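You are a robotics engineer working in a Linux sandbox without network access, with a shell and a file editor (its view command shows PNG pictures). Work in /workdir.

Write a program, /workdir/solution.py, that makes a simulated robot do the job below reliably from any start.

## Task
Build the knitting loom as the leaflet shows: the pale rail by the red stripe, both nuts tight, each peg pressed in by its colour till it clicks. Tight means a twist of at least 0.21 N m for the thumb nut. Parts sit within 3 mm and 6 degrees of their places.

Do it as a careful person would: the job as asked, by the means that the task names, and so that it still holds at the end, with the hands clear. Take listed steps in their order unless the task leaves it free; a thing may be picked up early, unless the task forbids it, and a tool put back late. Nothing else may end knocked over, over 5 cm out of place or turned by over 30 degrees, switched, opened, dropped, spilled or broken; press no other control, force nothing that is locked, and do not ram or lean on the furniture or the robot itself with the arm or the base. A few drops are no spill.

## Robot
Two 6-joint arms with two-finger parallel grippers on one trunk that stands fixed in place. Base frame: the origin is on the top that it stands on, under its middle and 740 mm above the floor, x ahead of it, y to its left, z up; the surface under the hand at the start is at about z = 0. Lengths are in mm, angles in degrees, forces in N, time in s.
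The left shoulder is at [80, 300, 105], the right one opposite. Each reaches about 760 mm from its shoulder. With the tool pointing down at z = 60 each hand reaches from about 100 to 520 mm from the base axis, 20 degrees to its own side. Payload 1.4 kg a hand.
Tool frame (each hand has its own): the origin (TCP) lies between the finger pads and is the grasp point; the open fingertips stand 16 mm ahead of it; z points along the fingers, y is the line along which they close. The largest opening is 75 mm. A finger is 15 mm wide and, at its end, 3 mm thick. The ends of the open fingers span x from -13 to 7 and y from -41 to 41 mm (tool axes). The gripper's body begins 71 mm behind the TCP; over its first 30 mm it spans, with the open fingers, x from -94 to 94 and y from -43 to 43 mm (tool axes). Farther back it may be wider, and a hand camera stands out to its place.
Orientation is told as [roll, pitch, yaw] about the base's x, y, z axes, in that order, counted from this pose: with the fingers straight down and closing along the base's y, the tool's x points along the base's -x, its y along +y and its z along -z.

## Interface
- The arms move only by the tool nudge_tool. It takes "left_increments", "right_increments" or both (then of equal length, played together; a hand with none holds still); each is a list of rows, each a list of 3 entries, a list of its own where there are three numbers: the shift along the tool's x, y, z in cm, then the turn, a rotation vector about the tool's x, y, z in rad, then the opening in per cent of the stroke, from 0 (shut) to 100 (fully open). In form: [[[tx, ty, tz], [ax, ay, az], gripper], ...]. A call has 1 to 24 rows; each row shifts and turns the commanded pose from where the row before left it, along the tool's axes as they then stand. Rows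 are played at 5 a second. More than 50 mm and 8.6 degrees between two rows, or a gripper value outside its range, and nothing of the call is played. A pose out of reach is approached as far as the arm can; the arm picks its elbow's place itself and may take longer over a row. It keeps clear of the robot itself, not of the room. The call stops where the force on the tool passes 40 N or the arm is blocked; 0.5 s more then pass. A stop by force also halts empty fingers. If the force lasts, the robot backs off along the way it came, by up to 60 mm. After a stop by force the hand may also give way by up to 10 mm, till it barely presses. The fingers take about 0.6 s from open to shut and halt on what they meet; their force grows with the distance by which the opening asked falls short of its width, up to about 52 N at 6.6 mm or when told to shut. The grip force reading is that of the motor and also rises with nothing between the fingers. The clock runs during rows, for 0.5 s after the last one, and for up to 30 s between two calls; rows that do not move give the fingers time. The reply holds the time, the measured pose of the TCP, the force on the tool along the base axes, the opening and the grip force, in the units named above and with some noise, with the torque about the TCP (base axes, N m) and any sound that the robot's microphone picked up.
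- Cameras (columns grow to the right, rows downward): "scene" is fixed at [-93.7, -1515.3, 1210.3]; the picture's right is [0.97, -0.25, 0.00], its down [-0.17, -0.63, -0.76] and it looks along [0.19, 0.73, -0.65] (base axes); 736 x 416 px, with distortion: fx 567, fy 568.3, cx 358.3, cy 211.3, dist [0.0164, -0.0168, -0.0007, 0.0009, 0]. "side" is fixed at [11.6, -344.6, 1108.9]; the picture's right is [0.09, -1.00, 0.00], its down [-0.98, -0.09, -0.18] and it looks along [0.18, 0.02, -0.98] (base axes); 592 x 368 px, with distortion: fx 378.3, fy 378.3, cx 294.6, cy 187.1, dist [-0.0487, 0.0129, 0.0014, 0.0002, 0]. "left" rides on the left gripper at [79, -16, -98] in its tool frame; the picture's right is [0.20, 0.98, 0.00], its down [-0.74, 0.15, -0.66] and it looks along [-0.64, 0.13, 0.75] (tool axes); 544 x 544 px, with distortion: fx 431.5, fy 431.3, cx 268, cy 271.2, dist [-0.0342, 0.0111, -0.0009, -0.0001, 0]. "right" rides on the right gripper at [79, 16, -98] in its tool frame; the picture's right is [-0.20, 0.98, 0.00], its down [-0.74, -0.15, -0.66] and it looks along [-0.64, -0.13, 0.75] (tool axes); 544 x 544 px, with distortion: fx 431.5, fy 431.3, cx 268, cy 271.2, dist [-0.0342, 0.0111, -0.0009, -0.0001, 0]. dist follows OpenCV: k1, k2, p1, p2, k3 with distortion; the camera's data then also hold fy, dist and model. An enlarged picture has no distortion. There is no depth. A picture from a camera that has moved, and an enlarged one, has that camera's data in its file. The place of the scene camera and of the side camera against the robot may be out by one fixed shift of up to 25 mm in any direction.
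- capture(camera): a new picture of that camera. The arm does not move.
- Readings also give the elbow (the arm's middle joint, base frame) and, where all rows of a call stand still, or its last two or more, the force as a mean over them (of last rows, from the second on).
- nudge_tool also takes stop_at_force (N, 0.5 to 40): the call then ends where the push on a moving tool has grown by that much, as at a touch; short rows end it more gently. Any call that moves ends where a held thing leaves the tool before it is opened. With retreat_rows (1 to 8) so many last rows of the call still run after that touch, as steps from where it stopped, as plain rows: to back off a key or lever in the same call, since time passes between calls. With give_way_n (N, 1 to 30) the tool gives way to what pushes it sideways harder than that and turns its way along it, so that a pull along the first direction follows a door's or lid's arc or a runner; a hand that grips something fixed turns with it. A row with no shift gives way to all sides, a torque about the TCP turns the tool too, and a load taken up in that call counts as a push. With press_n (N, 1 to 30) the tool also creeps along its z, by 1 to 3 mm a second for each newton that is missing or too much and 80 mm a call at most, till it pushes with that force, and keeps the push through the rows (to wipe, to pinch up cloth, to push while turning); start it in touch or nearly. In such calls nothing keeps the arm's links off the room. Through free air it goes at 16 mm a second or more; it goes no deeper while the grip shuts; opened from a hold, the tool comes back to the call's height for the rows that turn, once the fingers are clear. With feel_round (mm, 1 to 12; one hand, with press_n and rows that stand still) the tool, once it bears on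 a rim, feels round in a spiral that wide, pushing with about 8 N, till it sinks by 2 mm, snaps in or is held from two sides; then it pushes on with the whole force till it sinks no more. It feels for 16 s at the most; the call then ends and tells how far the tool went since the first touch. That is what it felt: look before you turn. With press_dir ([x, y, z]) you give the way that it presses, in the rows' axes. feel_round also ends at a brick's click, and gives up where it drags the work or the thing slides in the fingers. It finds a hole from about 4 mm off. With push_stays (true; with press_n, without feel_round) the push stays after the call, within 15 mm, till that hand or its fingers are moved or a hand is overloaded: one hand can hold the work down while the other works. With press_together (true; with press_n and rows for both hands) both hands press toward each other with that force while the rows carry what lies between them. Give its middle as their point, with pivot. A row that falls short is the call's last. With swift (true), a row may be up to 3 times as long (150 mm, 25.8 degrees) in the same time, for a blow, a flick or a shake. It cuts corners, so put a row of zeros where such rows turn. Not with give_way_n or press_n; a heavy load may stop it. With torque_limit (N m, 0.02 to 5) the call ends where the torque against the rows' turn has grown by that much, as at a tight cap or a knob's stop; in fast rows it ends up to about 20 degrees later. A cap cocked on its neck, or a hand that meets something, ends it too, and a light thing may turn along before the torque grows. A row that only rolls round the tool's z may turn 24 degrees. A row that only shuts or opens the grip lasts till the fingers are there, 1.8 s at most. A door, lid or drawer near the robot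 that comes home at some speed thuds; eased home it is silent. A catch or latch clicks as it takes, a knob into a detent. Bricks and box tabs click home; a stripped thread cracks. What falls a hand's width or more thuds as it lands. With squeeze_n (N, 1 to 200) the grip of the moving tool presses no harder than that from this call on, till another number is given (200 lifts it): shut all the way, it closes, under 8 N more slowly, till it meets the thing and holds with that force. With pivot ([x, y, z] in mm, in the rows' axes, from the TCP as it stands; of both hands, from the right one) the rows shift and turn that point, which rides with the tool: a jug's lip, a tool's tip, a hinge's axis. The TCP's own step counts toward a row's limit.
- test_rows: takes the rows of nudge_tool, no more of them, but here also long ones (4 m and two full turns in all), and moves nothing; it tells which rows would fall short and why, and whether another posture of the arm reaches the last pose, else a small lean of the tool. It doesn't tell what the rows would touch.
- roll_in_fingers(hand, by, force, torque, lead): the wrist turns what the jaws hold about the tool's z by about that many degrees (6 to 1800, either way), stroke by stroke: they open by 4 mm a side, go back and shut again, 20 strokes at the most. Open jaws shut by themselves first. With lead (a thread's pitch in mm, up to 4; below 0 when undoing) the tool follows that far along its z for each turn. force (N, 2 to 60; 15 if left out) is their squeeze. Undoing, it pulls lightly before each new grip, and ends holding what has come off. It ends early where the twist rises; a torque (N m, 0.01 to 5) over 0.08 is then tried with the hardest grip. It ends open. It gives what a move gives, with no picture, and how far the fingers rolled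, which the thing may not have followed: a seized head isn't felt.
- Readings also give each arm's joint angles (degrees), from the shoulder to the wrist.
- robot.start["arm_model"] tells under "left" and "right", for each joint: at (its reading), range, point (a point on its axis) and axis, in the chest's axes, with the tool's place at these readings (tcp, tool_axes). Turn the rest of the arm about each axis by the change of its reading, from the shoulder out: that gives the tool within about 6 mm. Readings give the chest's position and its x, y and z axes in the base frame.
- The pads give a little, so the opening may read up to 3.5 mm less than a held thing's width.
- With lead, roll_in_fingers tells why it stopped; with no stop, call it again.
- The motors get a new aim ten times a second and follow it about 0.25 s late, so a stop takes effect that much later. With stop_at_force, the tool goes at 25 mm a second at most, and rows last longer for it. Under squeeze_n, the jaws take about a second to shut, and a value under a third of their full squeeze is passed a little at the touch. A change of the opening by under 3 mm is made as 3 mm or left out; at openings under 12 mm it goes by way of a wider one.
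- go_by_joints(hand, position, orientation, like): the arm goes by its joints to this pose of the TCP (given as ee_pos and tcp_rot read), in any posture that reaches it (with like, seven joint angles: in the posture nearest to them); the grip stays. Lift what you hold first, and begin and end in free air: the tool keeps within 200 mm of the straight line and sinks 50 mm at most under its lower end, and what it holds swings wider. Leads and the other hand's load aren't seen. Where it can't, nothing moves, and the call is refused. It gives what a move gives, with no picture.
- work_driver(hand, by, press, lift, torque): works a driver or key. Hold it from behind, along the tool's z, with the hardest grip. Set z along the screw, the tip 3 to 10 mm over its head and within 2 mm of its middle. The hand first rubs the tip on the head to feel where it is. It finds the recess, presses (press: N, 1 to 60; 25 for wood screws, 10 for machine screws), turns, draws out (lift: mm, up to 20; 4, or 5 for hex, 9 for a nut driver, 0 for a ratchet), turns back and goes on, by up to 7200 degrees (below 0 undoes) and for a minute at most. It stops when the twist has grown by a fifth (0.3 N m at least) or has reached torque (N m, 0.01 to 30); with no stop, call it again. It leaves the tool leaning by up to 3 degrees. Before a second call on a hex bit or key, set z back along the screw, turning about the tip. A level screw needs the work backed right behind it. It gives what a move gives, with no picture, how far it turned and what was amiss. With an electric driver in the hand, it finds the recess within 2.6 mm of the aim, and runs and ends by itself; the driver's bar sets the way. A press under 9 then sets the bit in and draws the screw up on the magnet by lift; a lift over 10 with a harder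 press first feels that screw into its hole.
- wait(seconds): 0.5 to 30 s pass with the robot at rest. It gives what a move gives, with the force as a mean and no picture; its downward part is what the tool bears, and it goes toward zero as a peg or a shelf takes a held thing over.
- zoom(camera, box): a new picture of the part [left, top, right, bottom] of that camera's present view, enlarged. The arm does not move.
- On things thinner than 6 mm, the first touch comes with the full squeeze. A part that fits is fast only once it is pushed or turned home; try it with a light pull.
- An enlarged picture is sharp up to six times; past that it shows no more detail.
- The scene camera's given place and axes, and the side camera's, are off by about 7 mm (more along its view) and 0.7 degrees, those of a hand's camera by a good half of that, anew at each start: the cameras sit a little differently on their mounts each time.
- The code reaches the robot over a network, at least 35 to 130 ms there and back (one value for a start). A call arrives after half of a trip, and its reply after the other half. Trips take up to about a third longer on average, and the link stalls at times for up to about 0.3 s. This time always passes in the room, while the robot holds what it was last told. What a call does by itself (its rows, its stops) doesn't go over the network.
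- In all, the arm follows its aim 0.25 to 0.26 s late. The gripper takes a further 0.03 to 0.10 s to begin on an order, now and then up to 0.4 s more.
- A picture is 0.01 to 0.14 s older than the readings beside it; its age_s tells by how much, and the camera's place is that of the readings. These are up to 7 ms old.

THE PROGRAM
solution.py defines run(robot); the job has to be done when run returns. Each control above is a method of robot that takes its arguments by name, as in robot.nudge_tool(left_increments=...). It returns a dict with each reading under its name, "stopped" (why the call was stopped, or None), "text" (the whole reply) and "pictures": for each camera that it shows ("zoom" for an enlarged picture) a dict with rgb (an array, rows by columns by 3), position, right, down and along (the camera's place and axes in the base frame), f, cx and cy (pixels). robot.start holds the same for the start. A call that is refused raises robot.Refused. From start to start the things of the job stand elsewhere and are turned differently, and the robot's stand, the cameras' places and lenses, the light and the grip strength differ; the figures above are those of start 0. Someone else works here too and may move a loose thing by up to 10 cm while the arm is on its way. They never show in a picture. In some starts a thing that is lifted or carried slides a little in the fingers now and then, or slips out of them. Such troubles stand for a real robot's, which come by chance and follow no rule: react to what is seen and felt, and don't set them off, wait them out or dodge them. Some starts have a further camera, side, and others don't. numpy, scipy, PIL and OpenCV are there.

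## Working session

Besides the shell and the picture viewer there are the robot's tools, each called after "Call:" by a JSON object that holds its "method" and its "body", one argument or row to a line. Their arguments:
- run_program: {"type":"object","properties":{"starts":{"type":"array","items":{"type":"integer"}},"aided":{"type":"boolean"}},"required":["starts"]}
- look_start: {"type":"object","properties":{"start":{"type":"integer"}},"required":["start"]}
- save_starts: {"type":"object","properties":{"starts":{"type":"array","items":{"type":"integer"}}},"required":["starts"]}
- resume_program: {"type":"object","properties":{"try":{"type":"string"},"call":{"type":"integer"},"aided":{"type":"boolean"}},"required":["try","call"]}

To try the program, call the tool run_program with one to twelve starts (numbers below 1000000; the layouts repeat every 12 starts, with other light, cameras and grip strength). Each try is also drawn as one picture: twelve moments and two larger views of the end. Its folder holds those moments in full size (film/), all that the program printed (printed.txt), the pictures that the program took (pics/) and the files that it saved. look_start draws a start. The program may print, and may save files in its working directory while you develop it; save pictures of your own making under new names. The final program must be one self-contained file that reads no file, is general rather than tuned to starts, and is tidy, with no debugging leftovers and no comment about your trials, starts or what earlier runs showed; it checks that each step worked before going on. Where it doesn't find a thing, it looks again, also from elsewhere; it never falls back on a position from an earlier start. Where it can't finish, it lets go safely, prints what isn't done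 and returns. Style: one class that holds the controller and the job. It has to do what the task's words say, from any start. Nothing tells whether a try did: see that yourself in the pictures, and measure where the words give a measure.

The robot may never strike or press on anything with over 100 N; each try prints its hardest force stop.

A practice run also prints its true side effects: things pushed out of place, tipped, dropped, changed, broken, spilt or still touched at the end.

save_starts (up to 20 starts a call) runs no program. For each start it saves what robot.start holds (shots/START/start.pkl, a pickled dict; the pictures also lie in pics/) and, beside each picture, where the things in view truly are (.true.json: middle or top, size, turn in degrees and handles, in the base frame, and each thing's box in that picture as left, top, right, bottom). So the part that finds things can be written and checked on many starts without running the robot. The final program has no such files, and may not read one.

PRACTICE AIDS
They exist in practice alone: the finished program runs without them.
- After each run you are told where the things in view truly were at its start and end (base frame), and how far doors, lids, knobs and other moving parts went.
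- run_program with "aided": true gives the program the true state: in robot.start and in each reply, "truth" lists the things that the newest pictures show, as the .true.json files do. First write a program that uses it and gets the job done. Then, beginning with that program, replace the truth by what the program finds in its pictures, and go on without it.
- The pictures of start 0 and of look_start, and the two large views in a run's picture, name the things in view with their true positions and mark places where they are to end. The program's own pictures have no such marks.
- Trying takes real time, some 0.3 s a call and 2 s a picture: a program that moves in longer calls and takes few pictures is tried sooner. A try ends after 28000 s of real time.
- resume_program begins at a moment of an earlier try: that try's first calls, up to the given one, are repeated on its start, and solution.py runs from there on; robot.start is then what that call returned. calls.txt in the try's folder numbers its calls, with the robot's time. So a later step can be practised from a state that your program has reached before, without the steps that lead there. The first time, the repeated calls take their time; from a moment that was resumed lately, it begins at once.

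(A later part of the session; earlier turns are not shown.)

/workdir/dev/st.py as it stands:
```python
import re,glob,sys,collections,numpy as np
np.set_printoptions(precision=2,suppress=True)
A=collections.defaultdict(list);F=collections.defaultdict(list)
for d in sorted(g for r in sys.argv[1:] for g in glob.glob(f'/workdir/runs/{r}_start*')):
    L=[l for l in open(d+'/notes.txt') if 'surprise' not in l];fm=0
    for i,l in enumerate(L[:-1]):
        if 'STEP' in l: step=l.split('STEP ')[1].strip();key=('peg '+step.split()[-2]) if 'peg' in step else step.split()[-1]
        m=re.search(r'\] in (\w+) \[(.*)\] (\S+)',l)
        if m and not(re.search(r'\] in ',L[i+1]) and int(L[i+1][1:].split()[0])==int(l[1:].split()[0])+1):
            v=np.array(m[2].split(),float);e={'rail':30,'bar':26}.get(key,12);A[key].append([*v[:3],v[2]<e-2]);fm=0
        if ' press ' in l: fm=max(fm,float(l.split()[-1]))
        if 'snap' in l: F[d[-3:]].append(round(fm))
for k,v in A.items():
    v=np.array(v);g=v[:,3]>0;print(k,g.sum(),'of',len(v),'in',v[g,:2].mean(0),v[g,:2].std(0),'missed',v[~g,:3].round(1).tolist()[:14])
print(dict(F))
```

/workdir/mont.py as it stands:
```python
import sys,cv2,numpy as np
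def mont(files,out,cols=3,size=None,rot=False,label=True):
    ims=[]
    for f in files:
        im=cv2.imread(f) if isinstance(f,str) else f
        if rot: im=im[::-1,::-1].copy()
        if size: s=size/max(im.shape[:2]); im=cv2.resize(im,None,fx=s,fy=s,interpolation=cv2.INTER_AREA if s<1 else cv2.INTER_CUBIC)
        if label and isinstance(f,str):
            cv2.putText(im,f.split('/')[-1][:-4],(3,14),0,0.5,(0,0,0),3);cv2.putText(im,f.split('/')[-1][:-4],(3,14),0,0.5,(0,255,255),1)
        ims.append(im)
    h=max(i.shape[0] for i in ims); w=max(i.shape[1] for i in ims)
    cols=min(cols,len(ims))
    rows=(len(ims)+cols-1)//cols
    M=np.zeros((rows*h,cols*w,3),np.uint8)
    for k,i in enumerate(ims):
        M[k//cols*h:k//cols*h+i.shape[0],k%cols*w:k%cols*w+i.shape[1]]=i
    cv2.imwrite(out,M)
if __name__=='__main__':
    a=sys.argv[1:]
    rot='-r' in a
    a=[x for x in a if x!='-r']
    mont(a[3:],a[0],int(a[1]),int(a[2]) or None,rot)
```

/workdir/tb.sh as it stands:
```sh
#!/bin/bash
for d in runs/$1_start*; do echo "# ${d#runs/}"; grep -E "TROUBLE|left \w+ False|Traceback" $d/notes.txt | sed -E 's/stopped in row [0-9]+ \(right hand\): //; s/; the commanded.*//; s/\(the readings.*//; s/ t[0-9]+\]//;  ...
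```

Call:
{"method": "run_program", "body": {
  "starts": [144,145,146,147,148,149,150,151,152,153,154,155],
  "aided": true
}}

```text
start 144: the program ran to its end; ended at 1385 s after 1103 calls; force stops 0; side effects: none; picture: runs/027_start144/film.png
truly, at the start (base frame, mm): knitting loom stand middle [275.0, -252.0, 41.0], turned -93.0 degrees; pale rail middle [386.0, -237.0, 11.0], turned -91.0 degrees; dark rail middle [469.0, -269.0, 11.0], turned -85.0 degrees; clamp bar middle [167.0, -125.0, 7.0], turned -14.0 degrees; clamp bar middle [462.0, -21.0, 7.0], turned -128.0 degrees; orange loom peg middle [243.0, -466.0, 34.0], turned 90.0 degrees; teal loom peg middle [358.0, -522.0, 7.0], turned 126.0 degrees; orange loom peg middle [243.0, -508.0, 34.0], turned 90.0 degrees; teal loom peg middle [383.0, -604.0, 7.0], turned 90.0 degrees; orange loom peg middle [177.0, -615.0, 7.0], turned -78.0 degrees; teal loom peg middle [89.0, -442.0, 7.0], turned -14.0 degrees; orange loom peg middle [386.0, -459.0, 7.0], turned -137.0 degrees; teal loom peg middle [288.0, -634.0, 34.0], turned 90.0 degrees; orange loom peg middle [288.0, -550.0, 34.0], turned 90.0 degrees; teal loom peg middle [243.0, -592.0, 34.0], turned 90.0 degrees; thumb nut middle [62.0, 85.0, 8.0], turned 148.0 degrees
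truly, at the end (base frame, mm): knitting loom stand middle [275.0, -252.0, 41.0], turned -93.0 degrees; pale rail middle [247.0, -250.0, 45.0], turned -93.0 degrees; dark rail middle [303.0, -254.0, 45.0], turned 87.0 degrees; clamp bar middle [281.0, -122.0, 63.0], turned -93.0 degrees; clamp bar middle [267.0, -382.0, 63.0], turned 87.0 degrees; orange loom peg middle [305.0, -214.0, 72.0], turned -173.0 degrees; teal loom peg middle [298.0, -334.0, 73.0], turned 171.0 degrees; orange loom peg middle [248.0, -513.0, 46.0], turned 91.0 degrees; teal loom peg middle [249.0, -210.0, 73.0], turned -147.0 degrees; orange loom peg middle [247.0, -250.0, 72.0], turned -146.0 degrees; teal loom peg middle [245.0, -290.0, 73.0], turned 174.0 degrees; orange loom peg middle [243.0, -330.0, 72.0], turned 164.0 degrees; teal loom peg middle [307.0, -174.0, 73.0], turned -153.0 degrees; orange loom peg middle [300.0, -294.0, 72.0], turned 167.0 degrees; teal loom peg middle [303.0, -254.0, 72.0], turned -174.0 degrees; thumb nut middle [268.0, -382.0, 77.0], turned 112.0 degrees
Not done: peg 5 of the pale rail. The last trouble: a orange part was not where it had been.

start 145: the program ran to its end; ended at 1302 s after 1124 calls; force stops 0; side effects: none; picture: runs/027_start145/film.png
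truly, at the start (base frame, mm): knitting loom stand middle [243.0, -218.0, 41.0], turned -102.0 degrees; pale rail middle [412.0, -198.0, 11.0], turned -89.0 degrees; dark rail middle [466.0, -298.0, 11.0], turned 88.0 degrees; clamp bar middle [85.0, -39.0, 7.0], turned -2.0 degrees; clamp bar middle [261.0, 16.0, 7.0], turned 84.0 degrees; orange loom peg middle [324.0, -420.0, 7.0], turned -180.0 degrees; teal loom peg middle [386.0, -513.0, 7.0], turned 4.0 degrees; orange loom peg middle [243.0, -508.0, 34.0], turned 90.0 degrees; teal loom peg middle [433.0, -566.0, 7.0], turned -81.0 degrees; orange loom peg middle [112.0, -631.0, 7.0], turned -77.0 degrees; teal loom peg middle [243.0, -550.0, 34.0], turned 90.0 degrees; orange loom peg middle [327.0, -476.0, 7.0], turned 84.0 degrees; teal loom peg middle [366.0, -576.0, 7.0], turned -65.0 degrees; orange loom peg middle [288.0, -550.0, 34.0], turned 90.0 degrees; teal loom peg middle [243.0, -592.0, 34.0], turned 90.0 degrees; thumb nut middle [249.0, 236.0, 8.0], turned 77.0 degrees
truly, at the end (base frame, mm): knitting loom stand middle [243.0, -218.0, 41.0], turned -102.0 degrees; pale rail middle [215.0, -213.0, 45.0], turned -102.0 degrees; dark rail middle [270.0, -224.0, 45.0], turned 78.0 degrees; clamp bar middle [215.0, -345.0, 63.0], turned -102.0 degrees; clamp bar middle [269.0, -91.0, 63.0], turned 78.0 degrees; orange loom peg middle [198.0, -291.0, 73.0], turned 178.0 degrees; teal loom peg middle [287.0, -146.0, 72.0], turned -164.0 degrees; orange loom peg middle [262.0, -264.0, 72.0], turned 159.0 degrees; teal loom peg middle [223.0, -174.0, 72.0], turned -128.0 degrees; orange loom peg middle [215.0, -213.0, 73.0], turned -146.0 degrees; teal loom peg middle [254.0, -303.0, 72.0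], turned 176.0 degrees; orange loom peg middle [232.0, -134.0, 72.0], turned -109.0 degrees; teal loom peg middle [206.0, -252.0, 72.0], turned -145.0 degrees; orange loom peg middle [279.0, -185.0, 72.0], turned 177.0 degrees; teal loom peg middle [270.0, -224.0, 72.0], turned 177.0 degrees; thumb nut middle [216.0, -345.0, 77.0], turned 124.0 degrees
The loom is built.

start 146: the program ran to its end; ended at 1199 s after 991 calls; force stops 0; side effects: none; picture: runs/027_start146/film.png
truly, at the start (base frame, mm): knitting loom stand middle [280.0, -250.0, 41.0], turned -90.0 degrees; pale rail middle [380.0, -236.0, 11.0], turned -94.0 degrees; dark rail middle [441.0, -377.0, 11.0], turned -89.0 degrees; clamp bar middle [349.0, 47.0, 7.0], turned -11.0 degrees; clamp bar middle [141.0, -136.0, 7.0], turned -122.0 degrees; orange loom peg middle [146.0, -444.0, 7.0], turned 9.0 degrees; teal loom peg middle [288.0, -508.0, 34.0], turned 90.0 degrees; orange loom peg middle [243.0, -508.0, 34.0], turned 90.0 degrees; teal loom peg middle [288.0, -592.0, 34.0], turned 90.0 degrees; orange loom peg middle [131.0, -643.0, 7.0], turned -46.0 degrees; teal loom peg middle [95.0, -503.0, 7.0], turned -103.0 degrees; orange loom peg middle [338.0, -479.0, 7.0], turned -139.0 degrees; teal loom peg middle [288.0, -634.0, 34.0], turned 90.0 degrees; orange loom peg middle [288.0, -550.0, 34.0], turned 90.0 degrees; teal loom peg middle [186.0, -547.0, 7.0], turned 85.0 degrees; thumb nut middle [285.0, 22.0, 8.0], turned -54.0 degrees
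truly, at the end (base frame, mm): knitting loom stand middle [280.0, -250.0, 41.0], turned -90.0 degrees; pale rail middle [252.0, -251.0, 45.0], turned -90.0 degrees; dark rail middle [307.0, -250.0, 45.0], turned 90.0 degrees; clamp bar middle [281.0, -380.0, 63.0], turned -90.0 degrees; clamp bar middle [279.0, -120.0, 63.0], turned 90.0 degrees; orange loom peg middle [252.0, -331.0, 72.0], turned 174.0 degrees; teal loom peg middle [307.0, -330.0, 73.0], turned 150.0 degrees; orange loom peg middle [307.0, -210.0, 73.0], turned -171.0 degrees; teal loom peg middle [307.0, -170.0, 72.0], turned -168.0 degrees; orange loom peg middle [252.0, -170.0, 73.0], turned -124.0 degrees; teal loom peg middle [251.0, -211.0, 72.0], turned -159.0 degrees; orange loom peg middle [252.0, -251.0, 73.0], turned -179.0 degrees; teal loom peg middle [307.0, -250.0, 73.0], turned -170.0 degrees; orange loom peg middle [307.0, -290.0, 73.0], turned 168.0 degrees; teal loom peg middle [252.0, -291.0, 72.0], turned -174.0 degrees; thumb nut middle [280.0, -120.0, 77.0], turned 1.0 degrees
The loom is built.

start 147: the program ran to its end; ended at 1213 s after 1057 calls; force stops 0; side effects: none; picture: runs/027_start147/film.png
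truly, at the start (base frame, mm): knitting loom stand middle [265.0, -253.0, 41.0], turned -89.0 degrees; pale rail middle [379.0, -322.0, 11.0], turned -92.0 degrees; dark rail middle [468.0, -142.0, 11.0], turned -95.0 degrees; clamp bar middle [401.0, -12.0, 7.0], turned 176.0 degrees; clamp bar middle [140.0, -76.0, 7.0], turned 57.0 degrees; orange loom peg middle [165.0, -389.0, 7.0], turned 78.0 degrees; teal loom peg middle [288.0, -508.0, 34.0], turned 90.0 degrees; orange loom peg middle [70.0, -432.0, 7.0], turned -34.0 degrees; teal loom peg middle [385.0, -538.0, 7.0], turned 30.0 degrees; orange loom peg middle [133.0, -735.0, 7.0], turned -95.0 degrees; teal loom peg middle [152.0, -530.0, 7.0], turned 131.0 degrees; orange loom peg middle [288.0, -466.0, 34.0], turned 90.0 degrees; teal loom peg middle [431.0, -602.0, 7.0], turned 127.0 degrees; orange loom peg middle [288.0, -550.0, 34.0], turned 90.0 degrees; teal loom peg middle [243.0, -592.0, 34.0], turned 90.0 degrees; thumb nut middle [244.0, 74.0, 8.0], turned 126.0 degrees
truly, at the end (base frame, mm): knitting loom stand middle [265.0, -253.0, 41.0], turned -89.0 degrees; pale rail middle [237.0, -253.0, 45.0], turned 91.0 degrees; dark rail middle [293.0, -252.0, 45.0], turned -89.0 degrees; clamp bar middle [267.0, -382.0, 63.0], turned 91.0 degrees; clamp bar middle [263.0, -123.0, 63.0], turned -89.0 degrees; orange loom peg middle [236.0, -173.0, 73.0], turned -145.0 degrees; teal loom peg middle [292.0, -172.0, 73.0], turned 170.0 degrees; orange loom peg middle [239.0, -333.0, 73.0], turned -160.0 degrees; teal loom peg middle [236.0, -213.0, 72.0], turned -156.0 degrees; orange loom peg middle [237.0, -253.0, 72.0], turned -159.0 degrees; teal loom peg middle [294.0, -332.0, 72.0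], turned 175.0 degrees; orange loom peg middle [292.0, -212.0, 73.0], turned 173.0 degrees; teal loom peg middle [238.0, -293.0, 73.0], turned 146.0 degrees; orange loom peg middle [294.0, -292.0, 72.0], turned 151.0 degrees; teal loom peg middle [293.0, -252.0, 72.0], turned -169.0 degrees; thumb nut middle [267.0, -383.0, 77.0], turned 76.0 degrees
The loom is built.

start 148: the program ran to its end; ended at 1348 s after 1340 calls; force stops 2, the hardest at 52 N; side effects: none; picture: runs/027_start148/film.png
truly, at the start (base frame, mm): knitting loom stand middle [280.0, -235.0, 41.0], turned -91.0 degrees; pale rail middle [390.0, -250.0, 11.0], turned -90.0 degrees; dark rail middle [446.0, -237.0, 11.0], turned -93.0 degrees; clamp bar middle [283.0, 21.0, 7.0], turned -72.0 degrees; clamp bar middle [111.0, -102.0, 7.0], turned 21.0 degrees; orange loom peg middle [131.0, -389.0, 7.0], turned 178.0 degrees; teal loom peg middle [420.0, -463.0, 7.0], turned -57.0 degrees; orange loom peg middle [149.0, -479.0, 7.0], turned 164.0 degrees; teal loom peg middle [282.0, -577.0, 34.0], turned 89.0 degrees; orange loom peg middle [130.0, -711.0, 7.0], turned 164.0 degrees; teal loom peg middle [238.0, -534.0, 34.0], turned 89.0 degrees; orange loom peg middle [337.0, -437.0, 7.0], turned -89.0 degrees; teal loom peg middle [339.0, -696.0, 7.0], turned -159.0 degrees; orange loom peg middle [283.0, -535.0, 34.0], turned 89.0 degrees; teal loom peg middle [155.0, -609.0, 7.0], turned 83.0 degrees; thumb nut middle [149.0, 85.0, 8.0], turned -37.0 degrees
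truly, at the end (base frame, mm): knitting loom stand middle [280.0, -235.0, 41.0], turned -91.0 degrees; pale rail middle [252.0, -234.0, 45.0], turned -91.0 degrees; dark rail middle [308.0, -236.0, 45.0], turned -91.0 degrees; clamp bar middle [282.0, -106.0, 63.0], turned -91.0 degrees; clamp bar middle [277.0, -364.0, 63.0], turned -91.0 degrees; orange loom peg middle [253.0, -154.0, 73.0], turned -140.0 degrees; teal loom peg middle [251.0, -274.0, 73.0], turned 163.0 degrees; orange loom peg middle [250.0, -314.0, 72.0], turned -161.0 degrees; teal loom peg middle [308.0, -236.0, 72.0], turned 169.0 degrees; orange loom peg middle [252.0, -234.0, 72.0], turned -159.0 degrees; teal loom peg middle [306.0, -316.0, 73.0], turned 150.0 degrees; orange loom peg middle [309.0, -196.0, 73.0], turned -34.0 degrees; teal loom peg middle [253.0, -194.0, 73.0], turned -178.0 degrees; orange loom peg middle [307.0, -276.0, 73.0], turned 150.0 degrees; teal loom peg middle [310.0, -156.0, 72.0], turned -158.0 degrees; thumb nut middle [283.0, -105.0, 77.0], turned -112.0 degrees
The loom is built.

start 149: the program ran to its end; ended at 1228 s after 1043 calls; force stops 0; side effects: none; picture: runs/027_start149/film.png
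truly, at the start (base frame, mm): knitting loom stand middle [271.0, -258.0, 41.0], turned -90.0 degrees; pale rail middle [381.0, -245.0, 11.0], turned -93.0 degrees; dark rail middle [453.0, -258.0, 11.0], turned 99.0 degrees; clamp bar middle [476.0, -2.0, 7.0], turned -67.0 degrees; clamp bar middle [216.0, -27.0, 7.0], turned -102.0 degrees; orange loom peg middle [243.0, -466.0, 34.0], turned 90.0 degrees; teal loom peg middle [345.0, -521.0, 7.0], turned 53.0 degrees; orange loom peg middle [80.0, -502.0, 7.0], turned -90.0 degrees; teal loom peg middle [288.0, -592.0, 34.0], turned 90.0 degrees; orange loom peg middle [169.0, -702.0, 7.0], turned 161.0 degrees; teal loom peg middle [143.0, -524.0, 7.0], turned 69.0 degrees; orange loom peg middle [402.0, -437.0, 7.0], turned 171.0 degrees; teal loom peg middle [301.0, -696.0, 7.0], turned 173.0 degrees; orange loom peg middle [288.0, -550.0, 34.0], turned 90.0 degrees; teal loom peg middle [163.0, -577.0, 7.0], turned 142.0 degrees; thumb nut middle [306.0, 103.0, 8.0], turned 128.0 degrees
truly, at the end (base frame, mm): knitting loom stand middle [271.0, -258.0, 41.0], turned -90.0 degrees; pale rail middle [242.0, -258.0, 45.0], turned -90.0 degrees; dark rail middle [299.0, -258.0, 45.0], turned -90.0 degrees; clamp bar middle [270.0, -388.0, 63.0], turned -90.0 degrees; clamp bar middle [270.0, -128.0, 63.0], turned -90.0 degrees; orange loom peg middle [299.0, -218.0, 72.0], turned 171.0 degrees; teal loom peg middle [242.0, -298.0, 73.0], turned 179.0 degrees; orange loom peg middle [242.0, -178.0, 72.0], turned -176.0 degrees; teal loom peg middle [299.0, -178.0, 72.0], turned -171.0 degrees; orange loom peg middle [242.0, -258.0, 73.0], turned -164.0 degrees; teal loom peg middle [299.0, -338.0,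 72.0], turned 179.0 degrees; orange loom peg middle [243.0, -338.0, 72.0], turned 168.0 degrees; teal loom peg middle [243.0, -218.0, 73.0], turned -124.0 degrees; orange loom peg middle [299.0, -298.0, 72.0], turned 168.0 degrees; teal loom peg middle [299.0, -258.0, 72.0], turned -174.0 degrees; thumb nut middle [271.0, -388.0, 77.0], turned -126.0 degrees
The loom is built.

start 150: the program ran to its end; ended at 1315 s after 1148 calls; force stops 0; side effects: none; picture: runs/027_start150/film.png
truly, at the start (base frame, mm): knitting loom stand middle [268.0, -250.0, 41.0], turned -94.0 degrees; pale rail middle [384.0, -166.0, 11.0], turned -86.0 degrees; dark rail middle [461.0, -297.0, 11.0], turned -88.0 degrees; clamp bar middle [279.0, -21.0, 7.0], turned -169.0 degrees; clamp bar middle [131.0, -123.0, 7.0], turned 13.0 degrees; orange loom peg middle [102.0, -454.0, 7.0], turned -142.0 degrees; teal loom peg middle [386.0, -486.0, 7.0], turned 88.0 degrees; orange loom peg middle [196.0, -484.0, 7.0], turned -167.0 degrees; teal loom peg middle [288.0, -592.0, 34.0], turned 90.0 degrees; orange loom peg middle [181.0, -683.0, 7.0], turned -121.0 degrees; teal loom peg middle [160.0, -520.0, 7.0], turned 95.0 degrees; orange loom peg middle [387.0, -375.0, 7.0], turned 108.0 degrees; teal loom peg middle [355.0, -743.0, 7.0], turned -73.0 degrees; orange loom peg middle [380.0, -589.0, 7.0], turned -63.0 degrees; teal loom peg middle [83.0, -592.0, 7.0], turned -65.0 degrees; thumb nut middle [130.0, 27.0, 8.0], turned 127.0 degrees
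truly, at the end (base frame, mm): knitting loom stand middle [268.0, -250.0, 41.0], turned -94.0 degrees; pale rail middle [240.0, -248.0, 45.0], turned -93.0 degrees; dark rail middle [295.0, -252.0, 45.0], turned 86.0 degrees; clamp bar middle [259.0, -379.0, 63.0], turned 86.0 degrees; clamp bar middle [275.0, -121.0, 63.0], turned -94.0 degrees; orange loom peg middle [298.0, -212.0, 73.0], turned -155.0 degrees; teal loom peg middle [301.0, -172.0, 73.0], turned -159.0 degrees; orange loom peg middle [240.0, -248.0, 72.0], turned -166.0 degrees; teal loom peg middle [290.0, -331.0, 73.0], turned 168.0 degrees; orange loom peg middle [235.0, -328.0, 73.0], turned 154.0 degrees; teal loom peg middle [295.0, -252.0, 73.0], turned -180.0 degrees; orange loom peg middle [293.0, -292.0, 72.0], turned 176.0 degrees; teal loom peg middle [242.0, -208.0, 72.0], turned -171.0 degrees; orange loom peg middle [245.0, -168.0, 72.0], turned -147.0 degrees; teal loom peg middle [238.0, -288.0, 72.0], turned -153.0 degrees; thumb nut middle [276.0, -120.0, 77.0], turned 174.0 degrees
The loom is built.

start 151: the program ran to its end; ended at 1369 s after 803 calls; force stops 0; side effects: none; picture: runs/027_start151/film.png
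truly, at the start (base frame, mm): knitting loom stand middle [261.0, -265.0, 41.0], turned -87.0 degrees; pale rail middle [379.0, -235.0, 11.0], turned -90.0 degrees; dark rail middle [435.0, -232.0, 11.0], turned -86.0 degrees; clamp bar middle [429.0, -15.0, 7.0], turned 158.0 degrees; clamp bar middle [185.0, -42.0, 7.0], turned -75.0 degrees; orange loom peg middle [243.0, -466.0, 34.0], turned 90.0 degrees; teal loom peg middle [347.0, -523.0, 7.0], turned -46.0 degrees; orange loom peg middle [68.0, -472.0, 7.0], turned -87.0 degrees; teal loom peg middle [431.0, -510.0, 7.0], turned 172.0 degrees; orange loom peg middle [203.0, -707.0, 7.0], turned -130.0 degrees; teal loom peg middle [243.0, -550.0, 34.0], turned 90.0 degrees; orange loom peg middle [387.0, -453.0, 7.0], turned 169.0 degrees; teal loom peg middle [283.0, -726.0, 7.0], turned 93.0 degrees; orange loom peg middle [371.0, -607.0, 7.0], turned -67.0 degrees; teal loom peg middle [192.0, -558.0, 7.0], turned 83.0 degrees; thumb nut middle [270.0, 52.0, 8.0], turned -119.0 degrees
truly, at the end (base frame, mm): knitting loom stand middle [261.0, -265.0, 41.0], turned -87.0 degrees; pale rail middle [233.0, -267.0, 45.0], turned -88.0 degrees; dark rail middle [289.0, -264.0, 45.0], turned -87.0 degrees; clamp bar middle [429.0, -15.0, 7.0], turned 158.0 degrees; clamp bar middle [254.0, -135.0, 63.0], turned -87.0 degrees; orange loom peg middle [243.0, -466.0, 34.0], turned 90.0 degrees; teal loom peg middle [347.0, -523.0, 7.0], turned -46.0 degrees; orange loom peg middle [68.0, -472.0, 7.0], turned -87.0 degrees; teal loom peg middle [431.0, -510.0, 7.0], turned 172.0 degrees; orange loom peg middle [203.0, -707.0, 7.0], turned -130.0 degrees; teal loom peg middle [243.0, -550.0, 34.0], turned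 90.0 degrees; orange loom peg middle [387.0, -453.0, 7.0], turned 169.0 degrees; teal loom peg middle [283.0, -726.0, 7.0], turned 93.0 degrees; orange loom peg middle [371.0, -607.0, 7.0], turned -67.0 degrees; teal loom peg middle [192.0, -558.0, 7.0], turned 83.0 degrees; thumb nut middle [270.0, 52.0, 8.0], turned -119.0 degrees
Not done: right clamp bar, left thumb nut, right thumb nut, peg 1 of the dark rail, peg 2 of the dark rail, peg 3 of the dark rail, peg 4 of the dark rail, peg 5 of the dark rail, peg 1 of the pale rail, peg 2 of the pale rail, peg 3 of the pale rail, peg 4 of the pale rail, peg 5 of the pale rail. The last trouble: the right clamp bar is nowhere to be seen.

start 152: the program ran to its end; ended at 1412 s after 1168 calls; force stops 0; side effects: none; picture: runs/027_start152/film.png
truly, at the start (base frame, mm): knitting loom stand middle [280.0, -200.0, 41.0], turned -90.0 degrees; pale rail middle [411.0, -224.0, 11.0], turned -93.0 degrees; dark rail middle [479.0, -90.0, 11.0], turned 94.0 degrees; clamp bar middle [390.0, 52.0, 7.0], turned -69.0 degrees; clamp bar middle [266.0, 15.0, 7.0], turned -123.0 degrees; orange loom peg middle [156.0, -274.0, 7.0], turned -158.0 degrees; teal loom peg middle [473.0, -434.0, 7.0], turned -103.0 degrees; orange loom peg middle [243.0, -458.0, 34.0], turned 90.0 degrees; teal loom peg middle [405.0, -533.0, 7.0], turned 13.0 degrees; orange loom peg middle [164.0, -502.0, 7.0], turned -151.0 degrees; teal loom peg middle [243.0, -500.0, 34.0], turned 90.0 degrees; orange loom peg middle [430.0, -410.0, 7.0], turned 81.0 degrees; teal loom peg middle [176.0, -675.0, 7.0], turned -115.0 degrees; orange loom peg middle [288.0, -500.0, 34.0], turned 90.0 degrees; teal loom peg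 middle [243.0, -542.0, 34.0], turned 90.0 degrees; thumb nut middle [163.0, 126.0, 8.0], turned 163.0 degrees
truly, at the end (base frame, mm): knitting loom stand middle [280.0, -200.0, 41.0], turned -90.0 degrees; pale rail middle [251.0, -201.0, 45.0], turned -90.0 degrees; dark rail middle [308.0, -200.0, 45.0], turned -90.0 degrees; clamp bar middle [279.0, -330.0, 63.0], turned -90.0 degrees; clamp bar middle [279.0, -70.0, 63.0], turned 90.0 degrees; orange loom peg middle [251.0, -121.0, 73.0], turned 167.0 degrees; teal loom peg middle [308.0, -120.0, 73.0], turned -161.0 degrees; orange loom peg middle [308.0, -240.0, 72.0], turned 172.0 degrees; teal loom peg middle [251.0, -240.0, 73.0], turned -162.0 degrees; orange loom peg middle [251.0, -281.0, 73.0], turned -180.0 degrees; teal loom peg middle [308.0, -280.0, 72.0], turned 168.0 degrees; orange loom peg middle [251.0, -200.0, 72.0], turned -142.0 degrees; teal loom peg middle [251.0, -161.0, 73.0], turned -161.0 degrees; orange loom peg middle [308.0, -160.0, 72.0], turned 171.0 degrees; teal loom peg middle [308.0, -200.0, 73.0], turned -171.0 degrees; thumb nut middle [280.0, -70.0, 77.0], turned -71.0 degrees
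The loom is built.

start 153: the program ran to its end; ended at 1281 s after 1078 calls; force stops 0; side effects: none; picture: runs/027_start153/film.png
truly, at the start (base frame, mm): knitting loom stand middle [267.0, -253.0, 41.0], turned -85.0 degrees; pale rail middle [381.0, -242.0, 11.0], turned -92.0 degrees; dark rail middle [444.0, -226.0, 11.0], turned -90.0 degrees; clamp bar middle [378.0, 6.0, 7.0], turned -42.0 degrees; clamp bar middle [248.0, -14.0, 7.0], turned -121.0 degrees; orange loom peg middle [150.0, -338.0, 7.0], turned 103.0 degrees; teal loom peg middle [414.0, -454.0, 7.0], turned 100.0 degrees; orange loom peg middle [243.0, -508.0, 34.0], turned 90.0 degrees; teal loom peg middle [322.0, -604.0, 7.0], turned 154.0 degrees; orange loom peg middle [123.0, -699.0, 7.0], turned -76.0 degrees; teal loom peg middle [243.0, -550.0, 34.0], turned 90.0 degrees; orange loom peg middle [363.0, -489.0, 7.0], turned 116.0 degrees; teal loom peg middle [344.0, -725.0, 7.0], turned -108.0 degrees; orange loom peg middle [350.0, -563.0, 7.0], turned 156.0 degrees; teal loom peg middle [90.0, -500.0, 7.0], turned 160.0 degrees; thumb nut middle [121.0, 47.0, 8.0], turned 126.0 degrees
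truly, at the end (base frame, mm): knitting loom stand middle [267.0, -252.0, 41.0], turned -85.0 degrees; pale rail middle [239.0, -256.0, 45.0], turned -85.0 degrees; dark rail middle [295.0, -250.0, 45.0], turned -84.0 degrees; clamp bar middle [279.0, -382.0, 63.0], turned -85.0 degrees; clamp bar middle [254.0, -124.0, 63.0], turned -84.0 degrees; orange loom peg middle [299.0, -290.0, 73.0], turned -152.0 degrees; teal loom peg middle [295.0, -250.0, 73.0], turned -153.0 degrees; orange loom peg middle [291.0, -210.0, 72.0], turned -163.0 degrees; teal loom peg middle [235.0, -216.0, 72.0], turned -150.0 degrees; orange loom peg middle [246.0, -335.0, 72.0], turned 154.0 degrees; teal loom peg middle [287.0, -170.0, 73.0], turned -164.0 degrees; orange loom peg middle [239.0, -256.0, 73.0], turned -150.0 degrees; teal loom peg middle [243.0, -296.0, 73.0], turned 161.0 degrees; orange loom peg middle [232.0, -176.0, 73.0], turned -132.0 degrees; teal loom peg middle [302.0, -330.0, 72.0], turned -172.0 degrees; thumb nut middle [255.0, -123.0, 77.0], turned 150.0 degrees
The loom is built.

start 154: the program ran to its end; ended at 1438 s after 1182 calls; force stops 0; side effects: none; picture: runs/027_start154/film.png
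truly, at the start (base frame, mm): knitting loom stand middle [280.0, -150.0, 41.0], turned -90.0 degrees; pale rail middle [403.0, -155.0, 11.0], turned -88.0 degrees; dark rail middle [478.0, -195.0, 11.0], turned 84.0 degrees; clamp bar middle [119.0, -127.0, 7.0], turned 99.0 degrees; clamp bar middle [352.0, 89.0, 7.0], turned -68.0 degrees; orange loom peg middle [171.0, -350.0, 7.0], turned 85.0 degrees; teal loom peg middle [323.0, -396.0, 7.0], turned 93.0 degrees; orange loom peg middle [243.0, -408.0, 34.0], turned 90.0 degrees; teal loom peg middle [364.0, -526.0, 7.0], turned 53.0 degrees; orange loom peg middle [187.0, -521.0, 7.0], turned -148.0 degrees; teal loom peg middle [243.0, -450.0, 34.0], turned 90.0 degrees; orange loom peg middle [393.0, -345.0, 7.0], turned 67.0 degrees; teal loom peg middle [352.0, -604.0, 7.0], turned -114.0 degrees; orange loom peg middle [430.0, -437.0, 7.0], turned 153.0 degrees; teal loom peg middle [243.0, -492.0, 34.0], turned 90.0 degrees; thumb nut middle [163.0, 180.0, 8.0], turned 153.0 degrees
truly, at the end (base frame, mm): knitting loom stand middle [280.0, -150.0, 41.0], turned -90.0 degrees; pale rail middle [252.0, -150.0, 45.0], turned -90.0 degrees; dark rail middle [308.0, -150.0, 45.0], turned 90.0 degrees; clamp bar middle [280.0, -20.0, 63.0], turned 90.0 degrees; clamp bar middle [279.0, -280.0, 63.0], turned -90.0 degrees; orange loom peg middle [252.0, -230.0, 73.0], turned -173.0 degrees; teal loom peg middle [252.0, -110.0, 72.0], turned -107.0 degrees; orange loom peg middle [308.0, -190.0, 72.0], turned 171.0 degrees; teal loom peg middle [252.0, -190.0, 73.0], turned -142.0 degrees; orange loom peg middle [252.0, -70.0, 72.0], turned -122.0 degrees; teal loom peg middle [308.0, -150.0, 73.0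], turned 171.0 degrees; orange loom peg middle [252.0, -151.0, 73.0], turned -157.0 degrees; teal loom peg middle [308.0, -70.0, 73.0], turned -131.0 degrees; orange loom peg middle [308.0, -110.0, 72.0], turned -158.0 degrees; teal loom peg middle [308.0, -230.0, 72.0], turned -173.0 degrees; thumb nut middle [280.0, -20.0, 77.0], turned -152.0 degrees
The loom is built.

start 155: the program ran to its end; ended at 1481 s after 1360 calls; force stops 0; side effects: none; picture: runs/027_start155/film.png
truly, at the start (base frame, mm): knitting loom stand middle [280.0, -150.0, 41.0], turned -90.0 degrees; pale rail middle [408.0, -187.0, 11.0], turned -88.0 degrees; dark rail middle [473.0, -135.0, 11.0], turned 93.0 degrees; clamp bar middle [169.0, 82.0, 7.0], turned -165.0 degrees; clamp bar middle [346.0, 85.0, 7.0], turned 86.0 degrees; orange loom peg middle [132.0, -185.0, 7.0], turned 85.0 degrees; teal loom peg middle [411.0, -403.0, 7.0], turned 83.0 degrees; orange loom peg middle [158.0, -372.0, 7.0], turned -4.0 degrees; teal loom peg middle [288.0, -492.0, 34.0], turned 90.0 degrees; orange loom peg middle [262.0, -596.0, 7.0], turned -85.0 degrees; teal loom peg middle [87.0, -422.0, 7.0], turned 162.0 degrees; orange loom peg middle [344.0, -336.0, 7.0], turned 138.0 degrees; teal loom peg middle [422.0, -508.0, 7.0], turned -89.0 degrees; orange loom peg middle [288.0, -450.0, 34.0], turned 90.0 degrees; teal loom peg middle [96.0, -499.0, 7.0], turned -90.0 degrees; thumb nut middle [64.0, 140.0, 8.0], turned -83.0 degrees
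truly, at the end (base frame, mm): knitting loom stand middle [280.0, -150.0, 41.0], turned -90.0 degrees; pale rail middle [251.0, -151.0, 45.0], turned -90.0 degrees; dark rail middle [308.0, -149.0, 45.0], turned 90.0 degrees; clamp bar middle [279.0, -21.0, 63.0], turned 90.0 degrees; clamp bar middle [279.0, -280.0, 63.0], turned 90.0 degrees; orange loom peg middle [252.0, -71.0, 72.0], turned -85.0 degrees; teal loom peg middle [308.0, -69.0, 72.0], turned -151.0 degrees; orange loom peg middle [252.0, -231.0, 72.0], turned -178.0 degrees; teal loom peg middle [308.0, -229.0, 72.0], turned 169.0 degrees; orange loom peg middle [252.0, -150.0, 74.0], turned -165.0 degrees; teal loom peg middle [308.0, -149.0, 73.0], turned -144.0 degrees; orange loom peg middle [308.0, -109.0, 73.0], turned -152.0 degrees; teal loom peg middle [252.0, -190.0, 73.0], turned -163.0 degrees; orange loom peg middle [308.0, -189.0, 72.0], turned 170.0 degrees; teal loom peg middle [252.0, -110.0, 73.0], turned 165.0 degrees; thumb nut middle [280.0, -20.0, 77.0], turned -172.0 degrees
The loom is built.
```

```bash
cd /workdir && cp -r src /tmp/src_027 && ./tb.sh 027 2>&1 | cut -c1-220 | head -120; python3 dev/st.py 027 | tail -20
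```

```text
# 027_start144
496 the held thing left the tool x1; 974 a orange part was not where it had been x12
# 027_start145
# 027_start146
# 027_start147
96 a dark part has moved x3
# 027_start148
92 a dark part has moved x1; 1041 the arm was blocked (arm near the robot's body) x1; 1058 the fingers missed a orange part x1; 1076 the force on the tool passed its limit at 40 N x1; 1083 a orange part has moved x1; 115
# 027_start149
# 027_start150
# 027_start151
213 the right clamp bar is nowhere to be seen x12
# 027_start152
365 a nut part has moved x1
# 027_start153
# 027_start154
106 the held thing left the tool x1
# 027_start155
175 the held thing left the tool x1; 413 the arm fell short of a pose x2
rail 24 of 24 in [-0.26  0.11] [0.46 0.41] missed []
bar 23 of 23 in [-0.14  0.18] [0.6  0.46] missed []
nut 22 of 27 in [-0.58  0.14] [0.53 0.39] missed [[0.2, 0.6, 10.9], [0.3, -0.7, 11.3], [0.3, -0.0, 10.6], [0.1, 0.1, 10.9], [0.6, -0.3, 11.0]]
peg dark 55 of 55 in [-0.16 -0.03] [0.33 0.37] missed []
peg pale 54 of 56 in [0.23 0.05] [0.25 0.39] missed [[-0.3, 1.0, 12.1], [2.5, 0.1, 12.0]]
{'144': [13, 14, 12, 13, 11, 16, 15, 16, 13], '145': [13, 13, 16, 12, 14, 13, 11, 13, 15, 12], '146': [12, 11, 12, 16, 13, 17, 14, 14, 12, 12], '147': [13, 12, 15, 15, 15, 14, 16, 12, 11, 15], '148': [12, 13, 14, 14, 17, 15, 12, 13, 17, 10], '149': [13, 15, 10, 13, 12, 13, 15, 14, 13, 17], '150': [10, 15, 14, 16, 14, 15, 15, 13, 14, 16], '152': [15, 13, 15, 15, 15, 13, 14, 12, 13, 13], '153': [15, 14, 14, 12, 12, 15, 15, 11, 11, 14], '154': [15, 13, 14, 15, 14, 13, 14, 12, 13, 14], '155': [16, 12, 14, 15, 13, 16, 14, 17, 15, 11]}
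```

```bash
cd /workdir && cat nt.sh ov.sh tb.sh; cat dev/off.py; ./nt.sh 027_start144 880 1103 200 | head -90
```

```text
#!/bin/bash
awk -v a=$2 -v b=$3 '{n=substr($1,2)+0} n>=a&&n<=b' runs/$1/notes.txt | grep -v -E "\] ==" | sed -E 's/ +/ /g; s/ t[0-9]+\]//; s/namespace//; s/np.float64//; s/array//' | cut -c1-${4:-140}
#!/bin/bash
# ov.sh RUN from to [cols size]
f=$(ls runs/$1/ov_*.jpg | awk -v a=$2 -v b=$3 '{split($0,p,"ov_"); n=substr(p[2],1,4)+0} n>=a&&n<=b')
python3 mont.py v/a.png ${4:-3} ${5:-500} $f
#!/bin/bash
for d in runs/$1_start*; do echo "# ${d#runs/}"; grep -E "TROUBLE|left \w+ False|Traceback" $d/notes.txt | sed -E 's/stopped in row [0-9]+ \(right hand\): //; s/; the commanded.*//; s/\(the readings.*//; s/ t[0-9]+\]//; s/TROUBLE //; s/ \[.*//' | awk '{n=substr($1,2); $1=""; if($0==p){c++} else {if(p!="")printf "%s%s x%d; ",f,p,c; p=$0;c=1;f=n}} END{if(p!="")printf "%s%s x%d\n",f,p,c}'; done
import os
os.environ['OMP_NUM_THREADS']='1';os.environ['OPENBLAS_NUM_THREADS']='1'
import sys,time,pickle,glob,json
sys.path.insert(0,'/workdir')
from mont import mont
exec(''.join(open(f).read()+'\n' for f in sorted(glob.glob('/workdir/src/*.py'))))
os.makedirs('/tmp/off',exist_ok=True);os.chdir('/tmp/off')
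exec(open('/workdir/dev/harness.py').read())
cv2.setNumThreads(1)
def R(run): return glob.glob(f'/workdir/runs/{run}')[0]
def loadlog(run):
    log=pickle.load(open(R(run)+'/log.pkl','rb'))
    files=sorted([f for f in glob.glob(R(run)+'/pics/*.png') if not os.path.basename(f).startswith('000_')],key=lambda f:int(os.path.basename(f).split('_')[0]));i=0
    for n,k,r in log:
        for p in r['pictures'].values(): p['file']=files[i] if i<len(files) else None;i+=1
    return log
def state(run,n):
    L=LoomBuilder.__new__(LoomBuilder);L.__dict__=pickle.load(open(R(run)+f'/state_{n:04d}.pk','rb'))
    for t in L.things: t.shape=SHAPES[t.kind];t.__dict__.setdefault('tried',[])
    L.searches=0;L.passable=bool
    return L
def viewat(L,log,n,read=True):
    p=dict(list(log[n-1][2]['pictures'].values())[0]);p['rgb']=cv2.imread(p['file'])[...,::-1].copy()
    w=developed(p,L.grey);w.reply=[r for _,_,r in log[:n] if 'right_ee_pos' in r][-1]
    if read: L.read(w.reply)
    w.camera=L.camera.pose;return w
def show(ims,cols=3,size=None,name='a'): mont(ims,f'/workdir/v/{name}.png',cols,size)
[892 at grip [-1.58 2.22 0.08 0.36 0.89 0.59] [-5.2, 6.5, 5.4]
[895 held 10.8 [ 1.39 -0.33 12.1 ] [-0.77 0. 0.64]
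[910 put down [ 359.52 -549.84 17.4 ]
[918 pick teal [ 358.31 -550.31 6.82] 1.38 (spot=([ 0., 0., 51.]), heading=0, skew=0, lean=0, width=16, cost=(0.0), direct=True, opening=30)
[929 at grip [ 0.23 -0.2 0.04 -0.04 -0.11 0.1 ] [-1.2, 0.7, 2.7]
[932 held 14.8 [ 0.69 -0.28 9.31] [-1. 0.03 -0.05]
[935 swivel [80. 0. 0.] [ 0.64 -0.32 9.47] [-1. 0.02 -0.05]
[938 sw [ 0.31 -0.12 1.02 0.08 0.03 0.56] 15.2 [4.7, 0.5, -0.6]
[939 sw [ 0.97 -0.72 1.43 -0.08 -0.02 0.63] 15.2 [0.8, 1.0, -4.0]
[940 sw [ 1.47 -0.97 0.89 -0.04 -0.48 0.59] 15.2 [4.6, -0.7, -0.1]
[941 sw [ 3.7 -0.95 0.67 -0.11 -0.95 0.54] 15.2 [5.2, -0.2, 0.7]
[942 sw [ 3.78 -1.75 0.4 0.03 -0.96 0.55] 15.2 [5.0, 0.0, 0.3]
[943 sw [-0.41 -0.09 0.64 0.02 -0.34 1.08] 15.2 [-5.5, -0.3, -1.7]
[945 swivelled 14.6 [ 0.66 -0.41 9.63] [-0.15 0.01 -0.99]
[947 attempt 0 [0. 0.]
[955 in teal [ 0.53 -0.06 9.85 -0.11 0.05] 3.2
[956 in teal [ 0.37 0.16 7.79 -0.21 -0.05] 4.1
[957 press 5.79 [ 0.72 -0.09 6.58 -0.21 -0.05] [-0.13 -0.08 0.02] 7.9
[958 press 4.29 [ 0.64 0.27 5.78 -0.21 -0.05] [-0.5 0.01 0.06] 9.5
[959 press 2.79 [ 0.74 0.31 4.58 -0.21 -0.05] [-0.81 -0.15 0.1 ] 13.3
[960 press 1.29 [ 0.59 -0.24 2.68 -0.21 -0.05] [-1.19 -0.33 0.15] 12.2
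[961 !! nudge_tool ['heard: snap']
[961 press -0.21 [ 0.86 -0.1 1.23 -0.11 -0.05] [-1.48 -0.14 0.19] 11.4
[965 left teal True True [-0.07 0.03 2.3 -0.43 -0.35 -0. ]
[965 STEP peg 5 of the pale rail
[966 pick orange [ 220.43 -520.89 24.85] 11.82 (spot=([ 0., 0., 51.]), heading=0, skew=0, lean=0, width=16, cost=(0.0), direct=True, opening=30)
[974 TROUBLE a orange part was not where it had been
[977 pick orange [ 235.04 -538.09 24.85] 8.6 (spot=([ 0., 0., 51.]), heading=0, skew=0, lean=0, width=16, cost=(0.0), direct=True, opening=30)
[985 TROUBLE a orange part was not where it had been
[988 pick orange [ 234.99 -538.06 24.85] 8.59 (spot=([ 0., 0., 51.]), heading=0, skew=0, lean=0, width=16, cost=(0.0), direct=True, opening=30)
[996 TROUBLE a orange part was not where it had been
[1000 pick orange [ 234.93 -537.91 24.86] 8.59 (spot=([ 0., 0., 51.]), heading=0, skew=0, lean=0, width=16, cost=(0.0), direct=True, opening=30)
[1008 TROUBLE a orange part was not where it had been
[1012 pick orange [ 234.92 -537.89 24.86] 8.59 (spot=([ 0., 0., 51.]), heading=0, skew=0, lean=0, width=16, cost=(0.0), direct=True, opening=30)
[1020 TROUBLE a orange part was not where it had been
[1023 pick orange [ 234.88 -537.84 24.86] 8.58 (spot=([ 0., 0., 51.]), heading=0, skew=0, lean=0, width=16, cost=(0.0), direct=True, opening=30)
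[1031 TROUBLE a orange part was not where it had been
[1035 pick orange [ 234.89 -537.88 24.86] 8.57 (spot=([ 0., 0., 51.]), heading=0, skew=0, lean=0, width=16, cost=(0.0), direct=True, opening=30)
[1043 TROUBLE a orange part was not where it had been
[1046 pick orange [ 234.89 -537.9 24.86] 8.57 (spot=([ 0., 0., 51.]), heading=0, skew=0, lean=0, width=16, cost=(0.0), direct=True, opening=30)
[1054 TROUBLE a orange part was not where it had been
[1057 pick orange [ 234.88 -537.89 24.87] 8.56 (spot=([ 0., 0., 51.]), heading=0, skew=0, lean=0, width=16, cost=(0.0), direct=True, opening=30)
[1065 TROUBLE a orange part was not where it had been
[1068 pick orange [ 234.86 -537.89 24.87] 8.56 (spot=([ 0., 0., 51.]), heading=0, skew=0, lean=0, width=16, cost=(0.0), direct=True, opening=30)
[1076 TROUBLE a orange part was not where it had been
[1080 pick orange [ 234.83 -537.84 24.87] 8.56 (spot=([ 0., 0., 51.]), heading=0, skew=0, lean=0, width=16, cost=(0.0), direct=True, opening=30)
[1088 TROUBLE a orange part was not where it had been
[1092 pick orange [ 234.79 -537.79 24.87] 8.55 (spot=([ 0., 0., 51.]), heading=0, skew=0, lean=0, width=16, cost=(0.0), direct=True, opening=30)
[1100 TROUBLE a orange part was not where it had been
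[1103 cpu 159.73
```

```bash
cd /workdir && cat dev/tr.py; cat dev/t19.py; grep -n "TROUBLE\|survey" runs/027_start148/notes.txt runs/027_start151/notes.txt runs/027_start155/notes.txt runs/027_start147/notes.txt | cut -c1-220 | head -50
```

```text
import sys,pickle
run,a,b,word=sys.argv[1],int(sys.argv[2]),int(sys.argv[3]),sys.argv[4]
off=int(sys.argv[5]) if len(sys.argv)>5 else 0
log=pickle.load(open(f'/workdir/runs/{run}/log.pkl','rb'));last=None
for i,(n,k,r) in enumerate(log,1+off):
    if a<=i<=b and r.get('truth'):
        T=[(t['name'][:4],*[int(x) for x in t['centre']],int(t['yaw']),t['tilt']) for t in r['truth'] if any(w in t['name'] for w in word.split(',')) and ('peg' not in t['name'] or t['centre'][2]>40 or 'all' in word)]
        if T!=last: print(i,T)
        last=T
exec(open('/workdir/dev/off.py').read())
KN={'knitting':'stand','pale':'pale','dark':'dark','clamp':'bar','orange':'orange','teal':'teal','thumb':'nut'}
def resurvey(run):
    log=loadlog(run);S=state(run,0);L=S;L.robot=None;it=iter(range(2,49,2))
    def travel(h): L.n=next(it);L.read(log[L.n-2][2])
    L.travel=travel;L.picture=lambda: viewat(L,log,L.n,False);L.survey();del L.travel,L.picture;L.aim=L.joints
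    T={}
    for n,k,r in log[:48]:
        for t in r.get('truth') or []:
            k=KN.get(t['name'].split()[0])
            if k and not any(a==k and norm(np.subtract(b,t['centre']))<5 for a,b in T): T[k,tuple(t['centre'])]=t
    return L,T
if sys.argv[0].endswith('t19.py'):
  for run in sys.argv[1:]:
    tw=[];note=lambda *a:a[0]=='TWIN' and tw.append((a[1],round(float(a[3]),2),round(float(a[5]),2)))
    L,T=resurvey(run);D=[np.array(c) for k,c in T if k=='stand'][0]-L.all_of('stand')[0].pose[:3,3];out=[]
    for k,c in T:
        d=min([(middle_of(t)+D-c)[:2] for t in L.all_of(k)]+[np.array([99,99])],key=norm)
        if norm(d)>10: out.append((k,c[:2],d.round().tolist()))
    print(run[-3:],len(L.things),out,tw,flush=True);pickle.dump(L.__dict__,open(f'/tmp/off/S{run[-3:]}.pk','wb'))
runs/027_start148/notes.txt:2:[48 t59] survey {'stand': 1, 'holder': 1, 'pale': 1, 'dark': 1, 'bar': 2, 'nut': 2, 'orange': 5, 'teal': 5}
runs/027_start148/notes.txt:21:[92 t124] TROUBLE a dark part has moved
runs/027_start148/notes.txt:341:[1041 t1147] TROUBLE stopped in row 22 (right hand): the arm was blocked (arm near the robot's body); the commanded pose is now the measured one
runs/027_start148/notes.txt:346:[1058 t1168] TROUBLE the fingers missed a orange part
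runs/027_start148/notes.txt:353:[1076 t1187] TROUBLE stopped in row 1 (right hand): the force on the tool passed its limit at 40 N (the readings are from after the stop); the commanded pose is now the measured one
runs/027_start148/notes.txt:357:[1083 t1193] TROUBLE a orange part has moved
runs/027_start148/notes.txt:362:[1155 t1224] TROUBLE the fingers missed a orange part
runs/027_start148/notes.txt:366:[1165 t1229] TROUBLE a orange part has moved
runs/027_start148/notes.txt:372:[1225 t1258] TROUBLE stopped in row 1 (right hand): the force on the tool passed its limit at 52 N (the readings are from after the stop); the commanded pose is now the measured one
runs/027_start148/notes.txt:377:[1241 t1272] TROUBLE the arm fell short of a pose
runs/027_start151/notes.txt:2:[48 t58] survey {'stand': 1, 'holder': 1, 'pale': 1, 'dark': 1, 'bar': 1, 'nut': 2, 'orange': 5, 'teal': 5}
runs/027_start151/notes.txt:41:[213 t301] TROUBLE the right clamp bar is nowhere to be seen
runs/027_start151/notes.txt:44:[267 t396] TROUBLE the right clamp bar is nowhere to be seen
runs/027_start151/notes.txt:47:[320 t488] TROUBLE the right clamp bar is nowhere to be seen
runs/027_start151/notes.txt:50:[374 t585] TROUBLE the right clamp bar is nowhere to be seen
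runs/027_start151/notes.txt:53:[426 t686] TROUBLE the right clamp bar is nowhere to be seen
runs/027_start151/notes.txt:56:[480 t784] TROUBLE the right clamp bar is nowhere to be seen
runs/027_start151/notes.txt:59:[533 t879] TROUBLE the right clamp bar is nowhere to be seen
runs/027_start151/notes.txt:62:[587 t976] TROUBLE the right clamp bar is nowhere to be seen
runs/027_start151/notes.txt:65:[639 t1078] TROUBLE the right clamp bar is nowhere to be seen
runs/027_start151/notes.txt:68:[693 t1174] TROUBLE the right clamp bar is nowhere to be seen
runs/027_start151/notes.txt:71:[746 t1269] TROUBLE the right clamp bar is nowhere to be seen
runs/027_start151/notes.txt:74:[800 t1364] TROUBLE the right clamp bar is nowhere to be seen
runs/027_start155/notes.txt:2:[48 t60] survey {'stand': 1, 'holder': 1, 'pale': 1, 'dark': 1, 'bar': 2, 'nut': 2, 'orange': 5, 'teal': 5}
runs/027_start155/notes.txt:24:[175 t170] TROUBLE stopped in row 5 (right hand): the held thing left the tool; the commanded pose is now the measured one
runs/027_start155/notes.txt:71:[413 t377] TROUBLE the arm fell short of a pose
runs/027_start155/notes.txt:74:[414 t378] TROUBLE the arm fell short of a pose
runs/027_start147/notes.txt:2:[48 t60] survey {'stand': 1, 'holder': 1, 'pale': 1, 'dark': 1, 'bar': 2, 'nut': 2, 'orange': 5, 'teal': 5}
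runs/027_start147/notes.txt:18:[96 t126] TROUBLE a dark part has moved
runs/027_start147/notes.txt:24:[110 t132] TROUBLE a dark part has moved
runs/027_start147/notes.txt:29:[123 t139] TROUBLE a dark part has moved
```

```bash
cd /workdir && ./nt.sh 027_start144 478 520 200; python3 dev/tr.py 027_start144 478 1103 orange | cut -c1-260 | head -12; ./ov.sh 027_start144 494 510 3 500
```

```text
[481 pick orange [ 217.13 -511.32 33.9 ] 0.06 (spot=([ 0., 0., 51.]), heading=280, skew=0, lean=8, width=16, cost=(0.0), direct=True, opening=30)
[492 at grip [-1.07 -0.9 -0.16 0.07 0.19 0.04] [0.0, 0.1, 2.4]
[495 held 14.8 [ 0.03 -0.61 9.11] [-0.14 -0.04 -0.99]
[496 !! nudge_tool ['stopped in row 5 (right hand): the held thing left the tool; the commanded pose is now the measured one']
[496 TROUBLE stopped in row 5 (right hand): the held thing left the tool; the commanded pose is now the measured one
[503 pick orange [ 217.58 -469.31 33.99] 0.1 (spot=([ 0., 0., 51.]), heading=280, skew=0, lean=8, width=16, cost=(0.0), direct=True, opening=30)
[515 at grip [-0.8 -0.34 -0.13 0.08 0.17 0.32] [0.3, 0.3, 1.9]
[518 surprise holder table 15.1 160 0.97 [ 2.3 -0.69 0.73 -0.11 -0.26 -0.11]
[518 surprise nut stand 12.88 49 0.94 [-0.82 0.02 -0.15 0.01 -0.01 0.07]
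[518 held 14.8 [-0.54 -0.79 9.62] [-0.15 -0.03 -0.99]
[520 attempt 0 [0. 0.]
478 []
494 [('oran', 242, -507, 65, 90, 2)]
495 [('oran', 241, -505, 65, 90, 2)]
496 [('oran', 247, -513, 46, 92, 1)]
498 [('oran', 248, -514, 46, 92, 1)]
499 [('oran', 248, -513, 46, 92, 0)]
517 [('oran', 244, -462, 65, 89, 2), ('oran', 248, -513, 46, 91, 0)]
518 [('oran', 243, -461, 65, 89, 1), ('oran', 248, -513, 46, 91, 0)]
519 [('oran', 305, -213, 108, -173, 1), ('oran', 248, -513, 46, 91, 0)]
521 [('oran', 305, -214, 93, -173, 1), ('oran', 248, -513, 46, 91, 0)]
522 [('oran', 306, -213, 92, -173, 1), ('oran', 248, -513, 46, 91, 0)]
523 [('oran', 304, -214, 93, -173, 1), ('oran', 248, -513, 46, 91, 0)]
```

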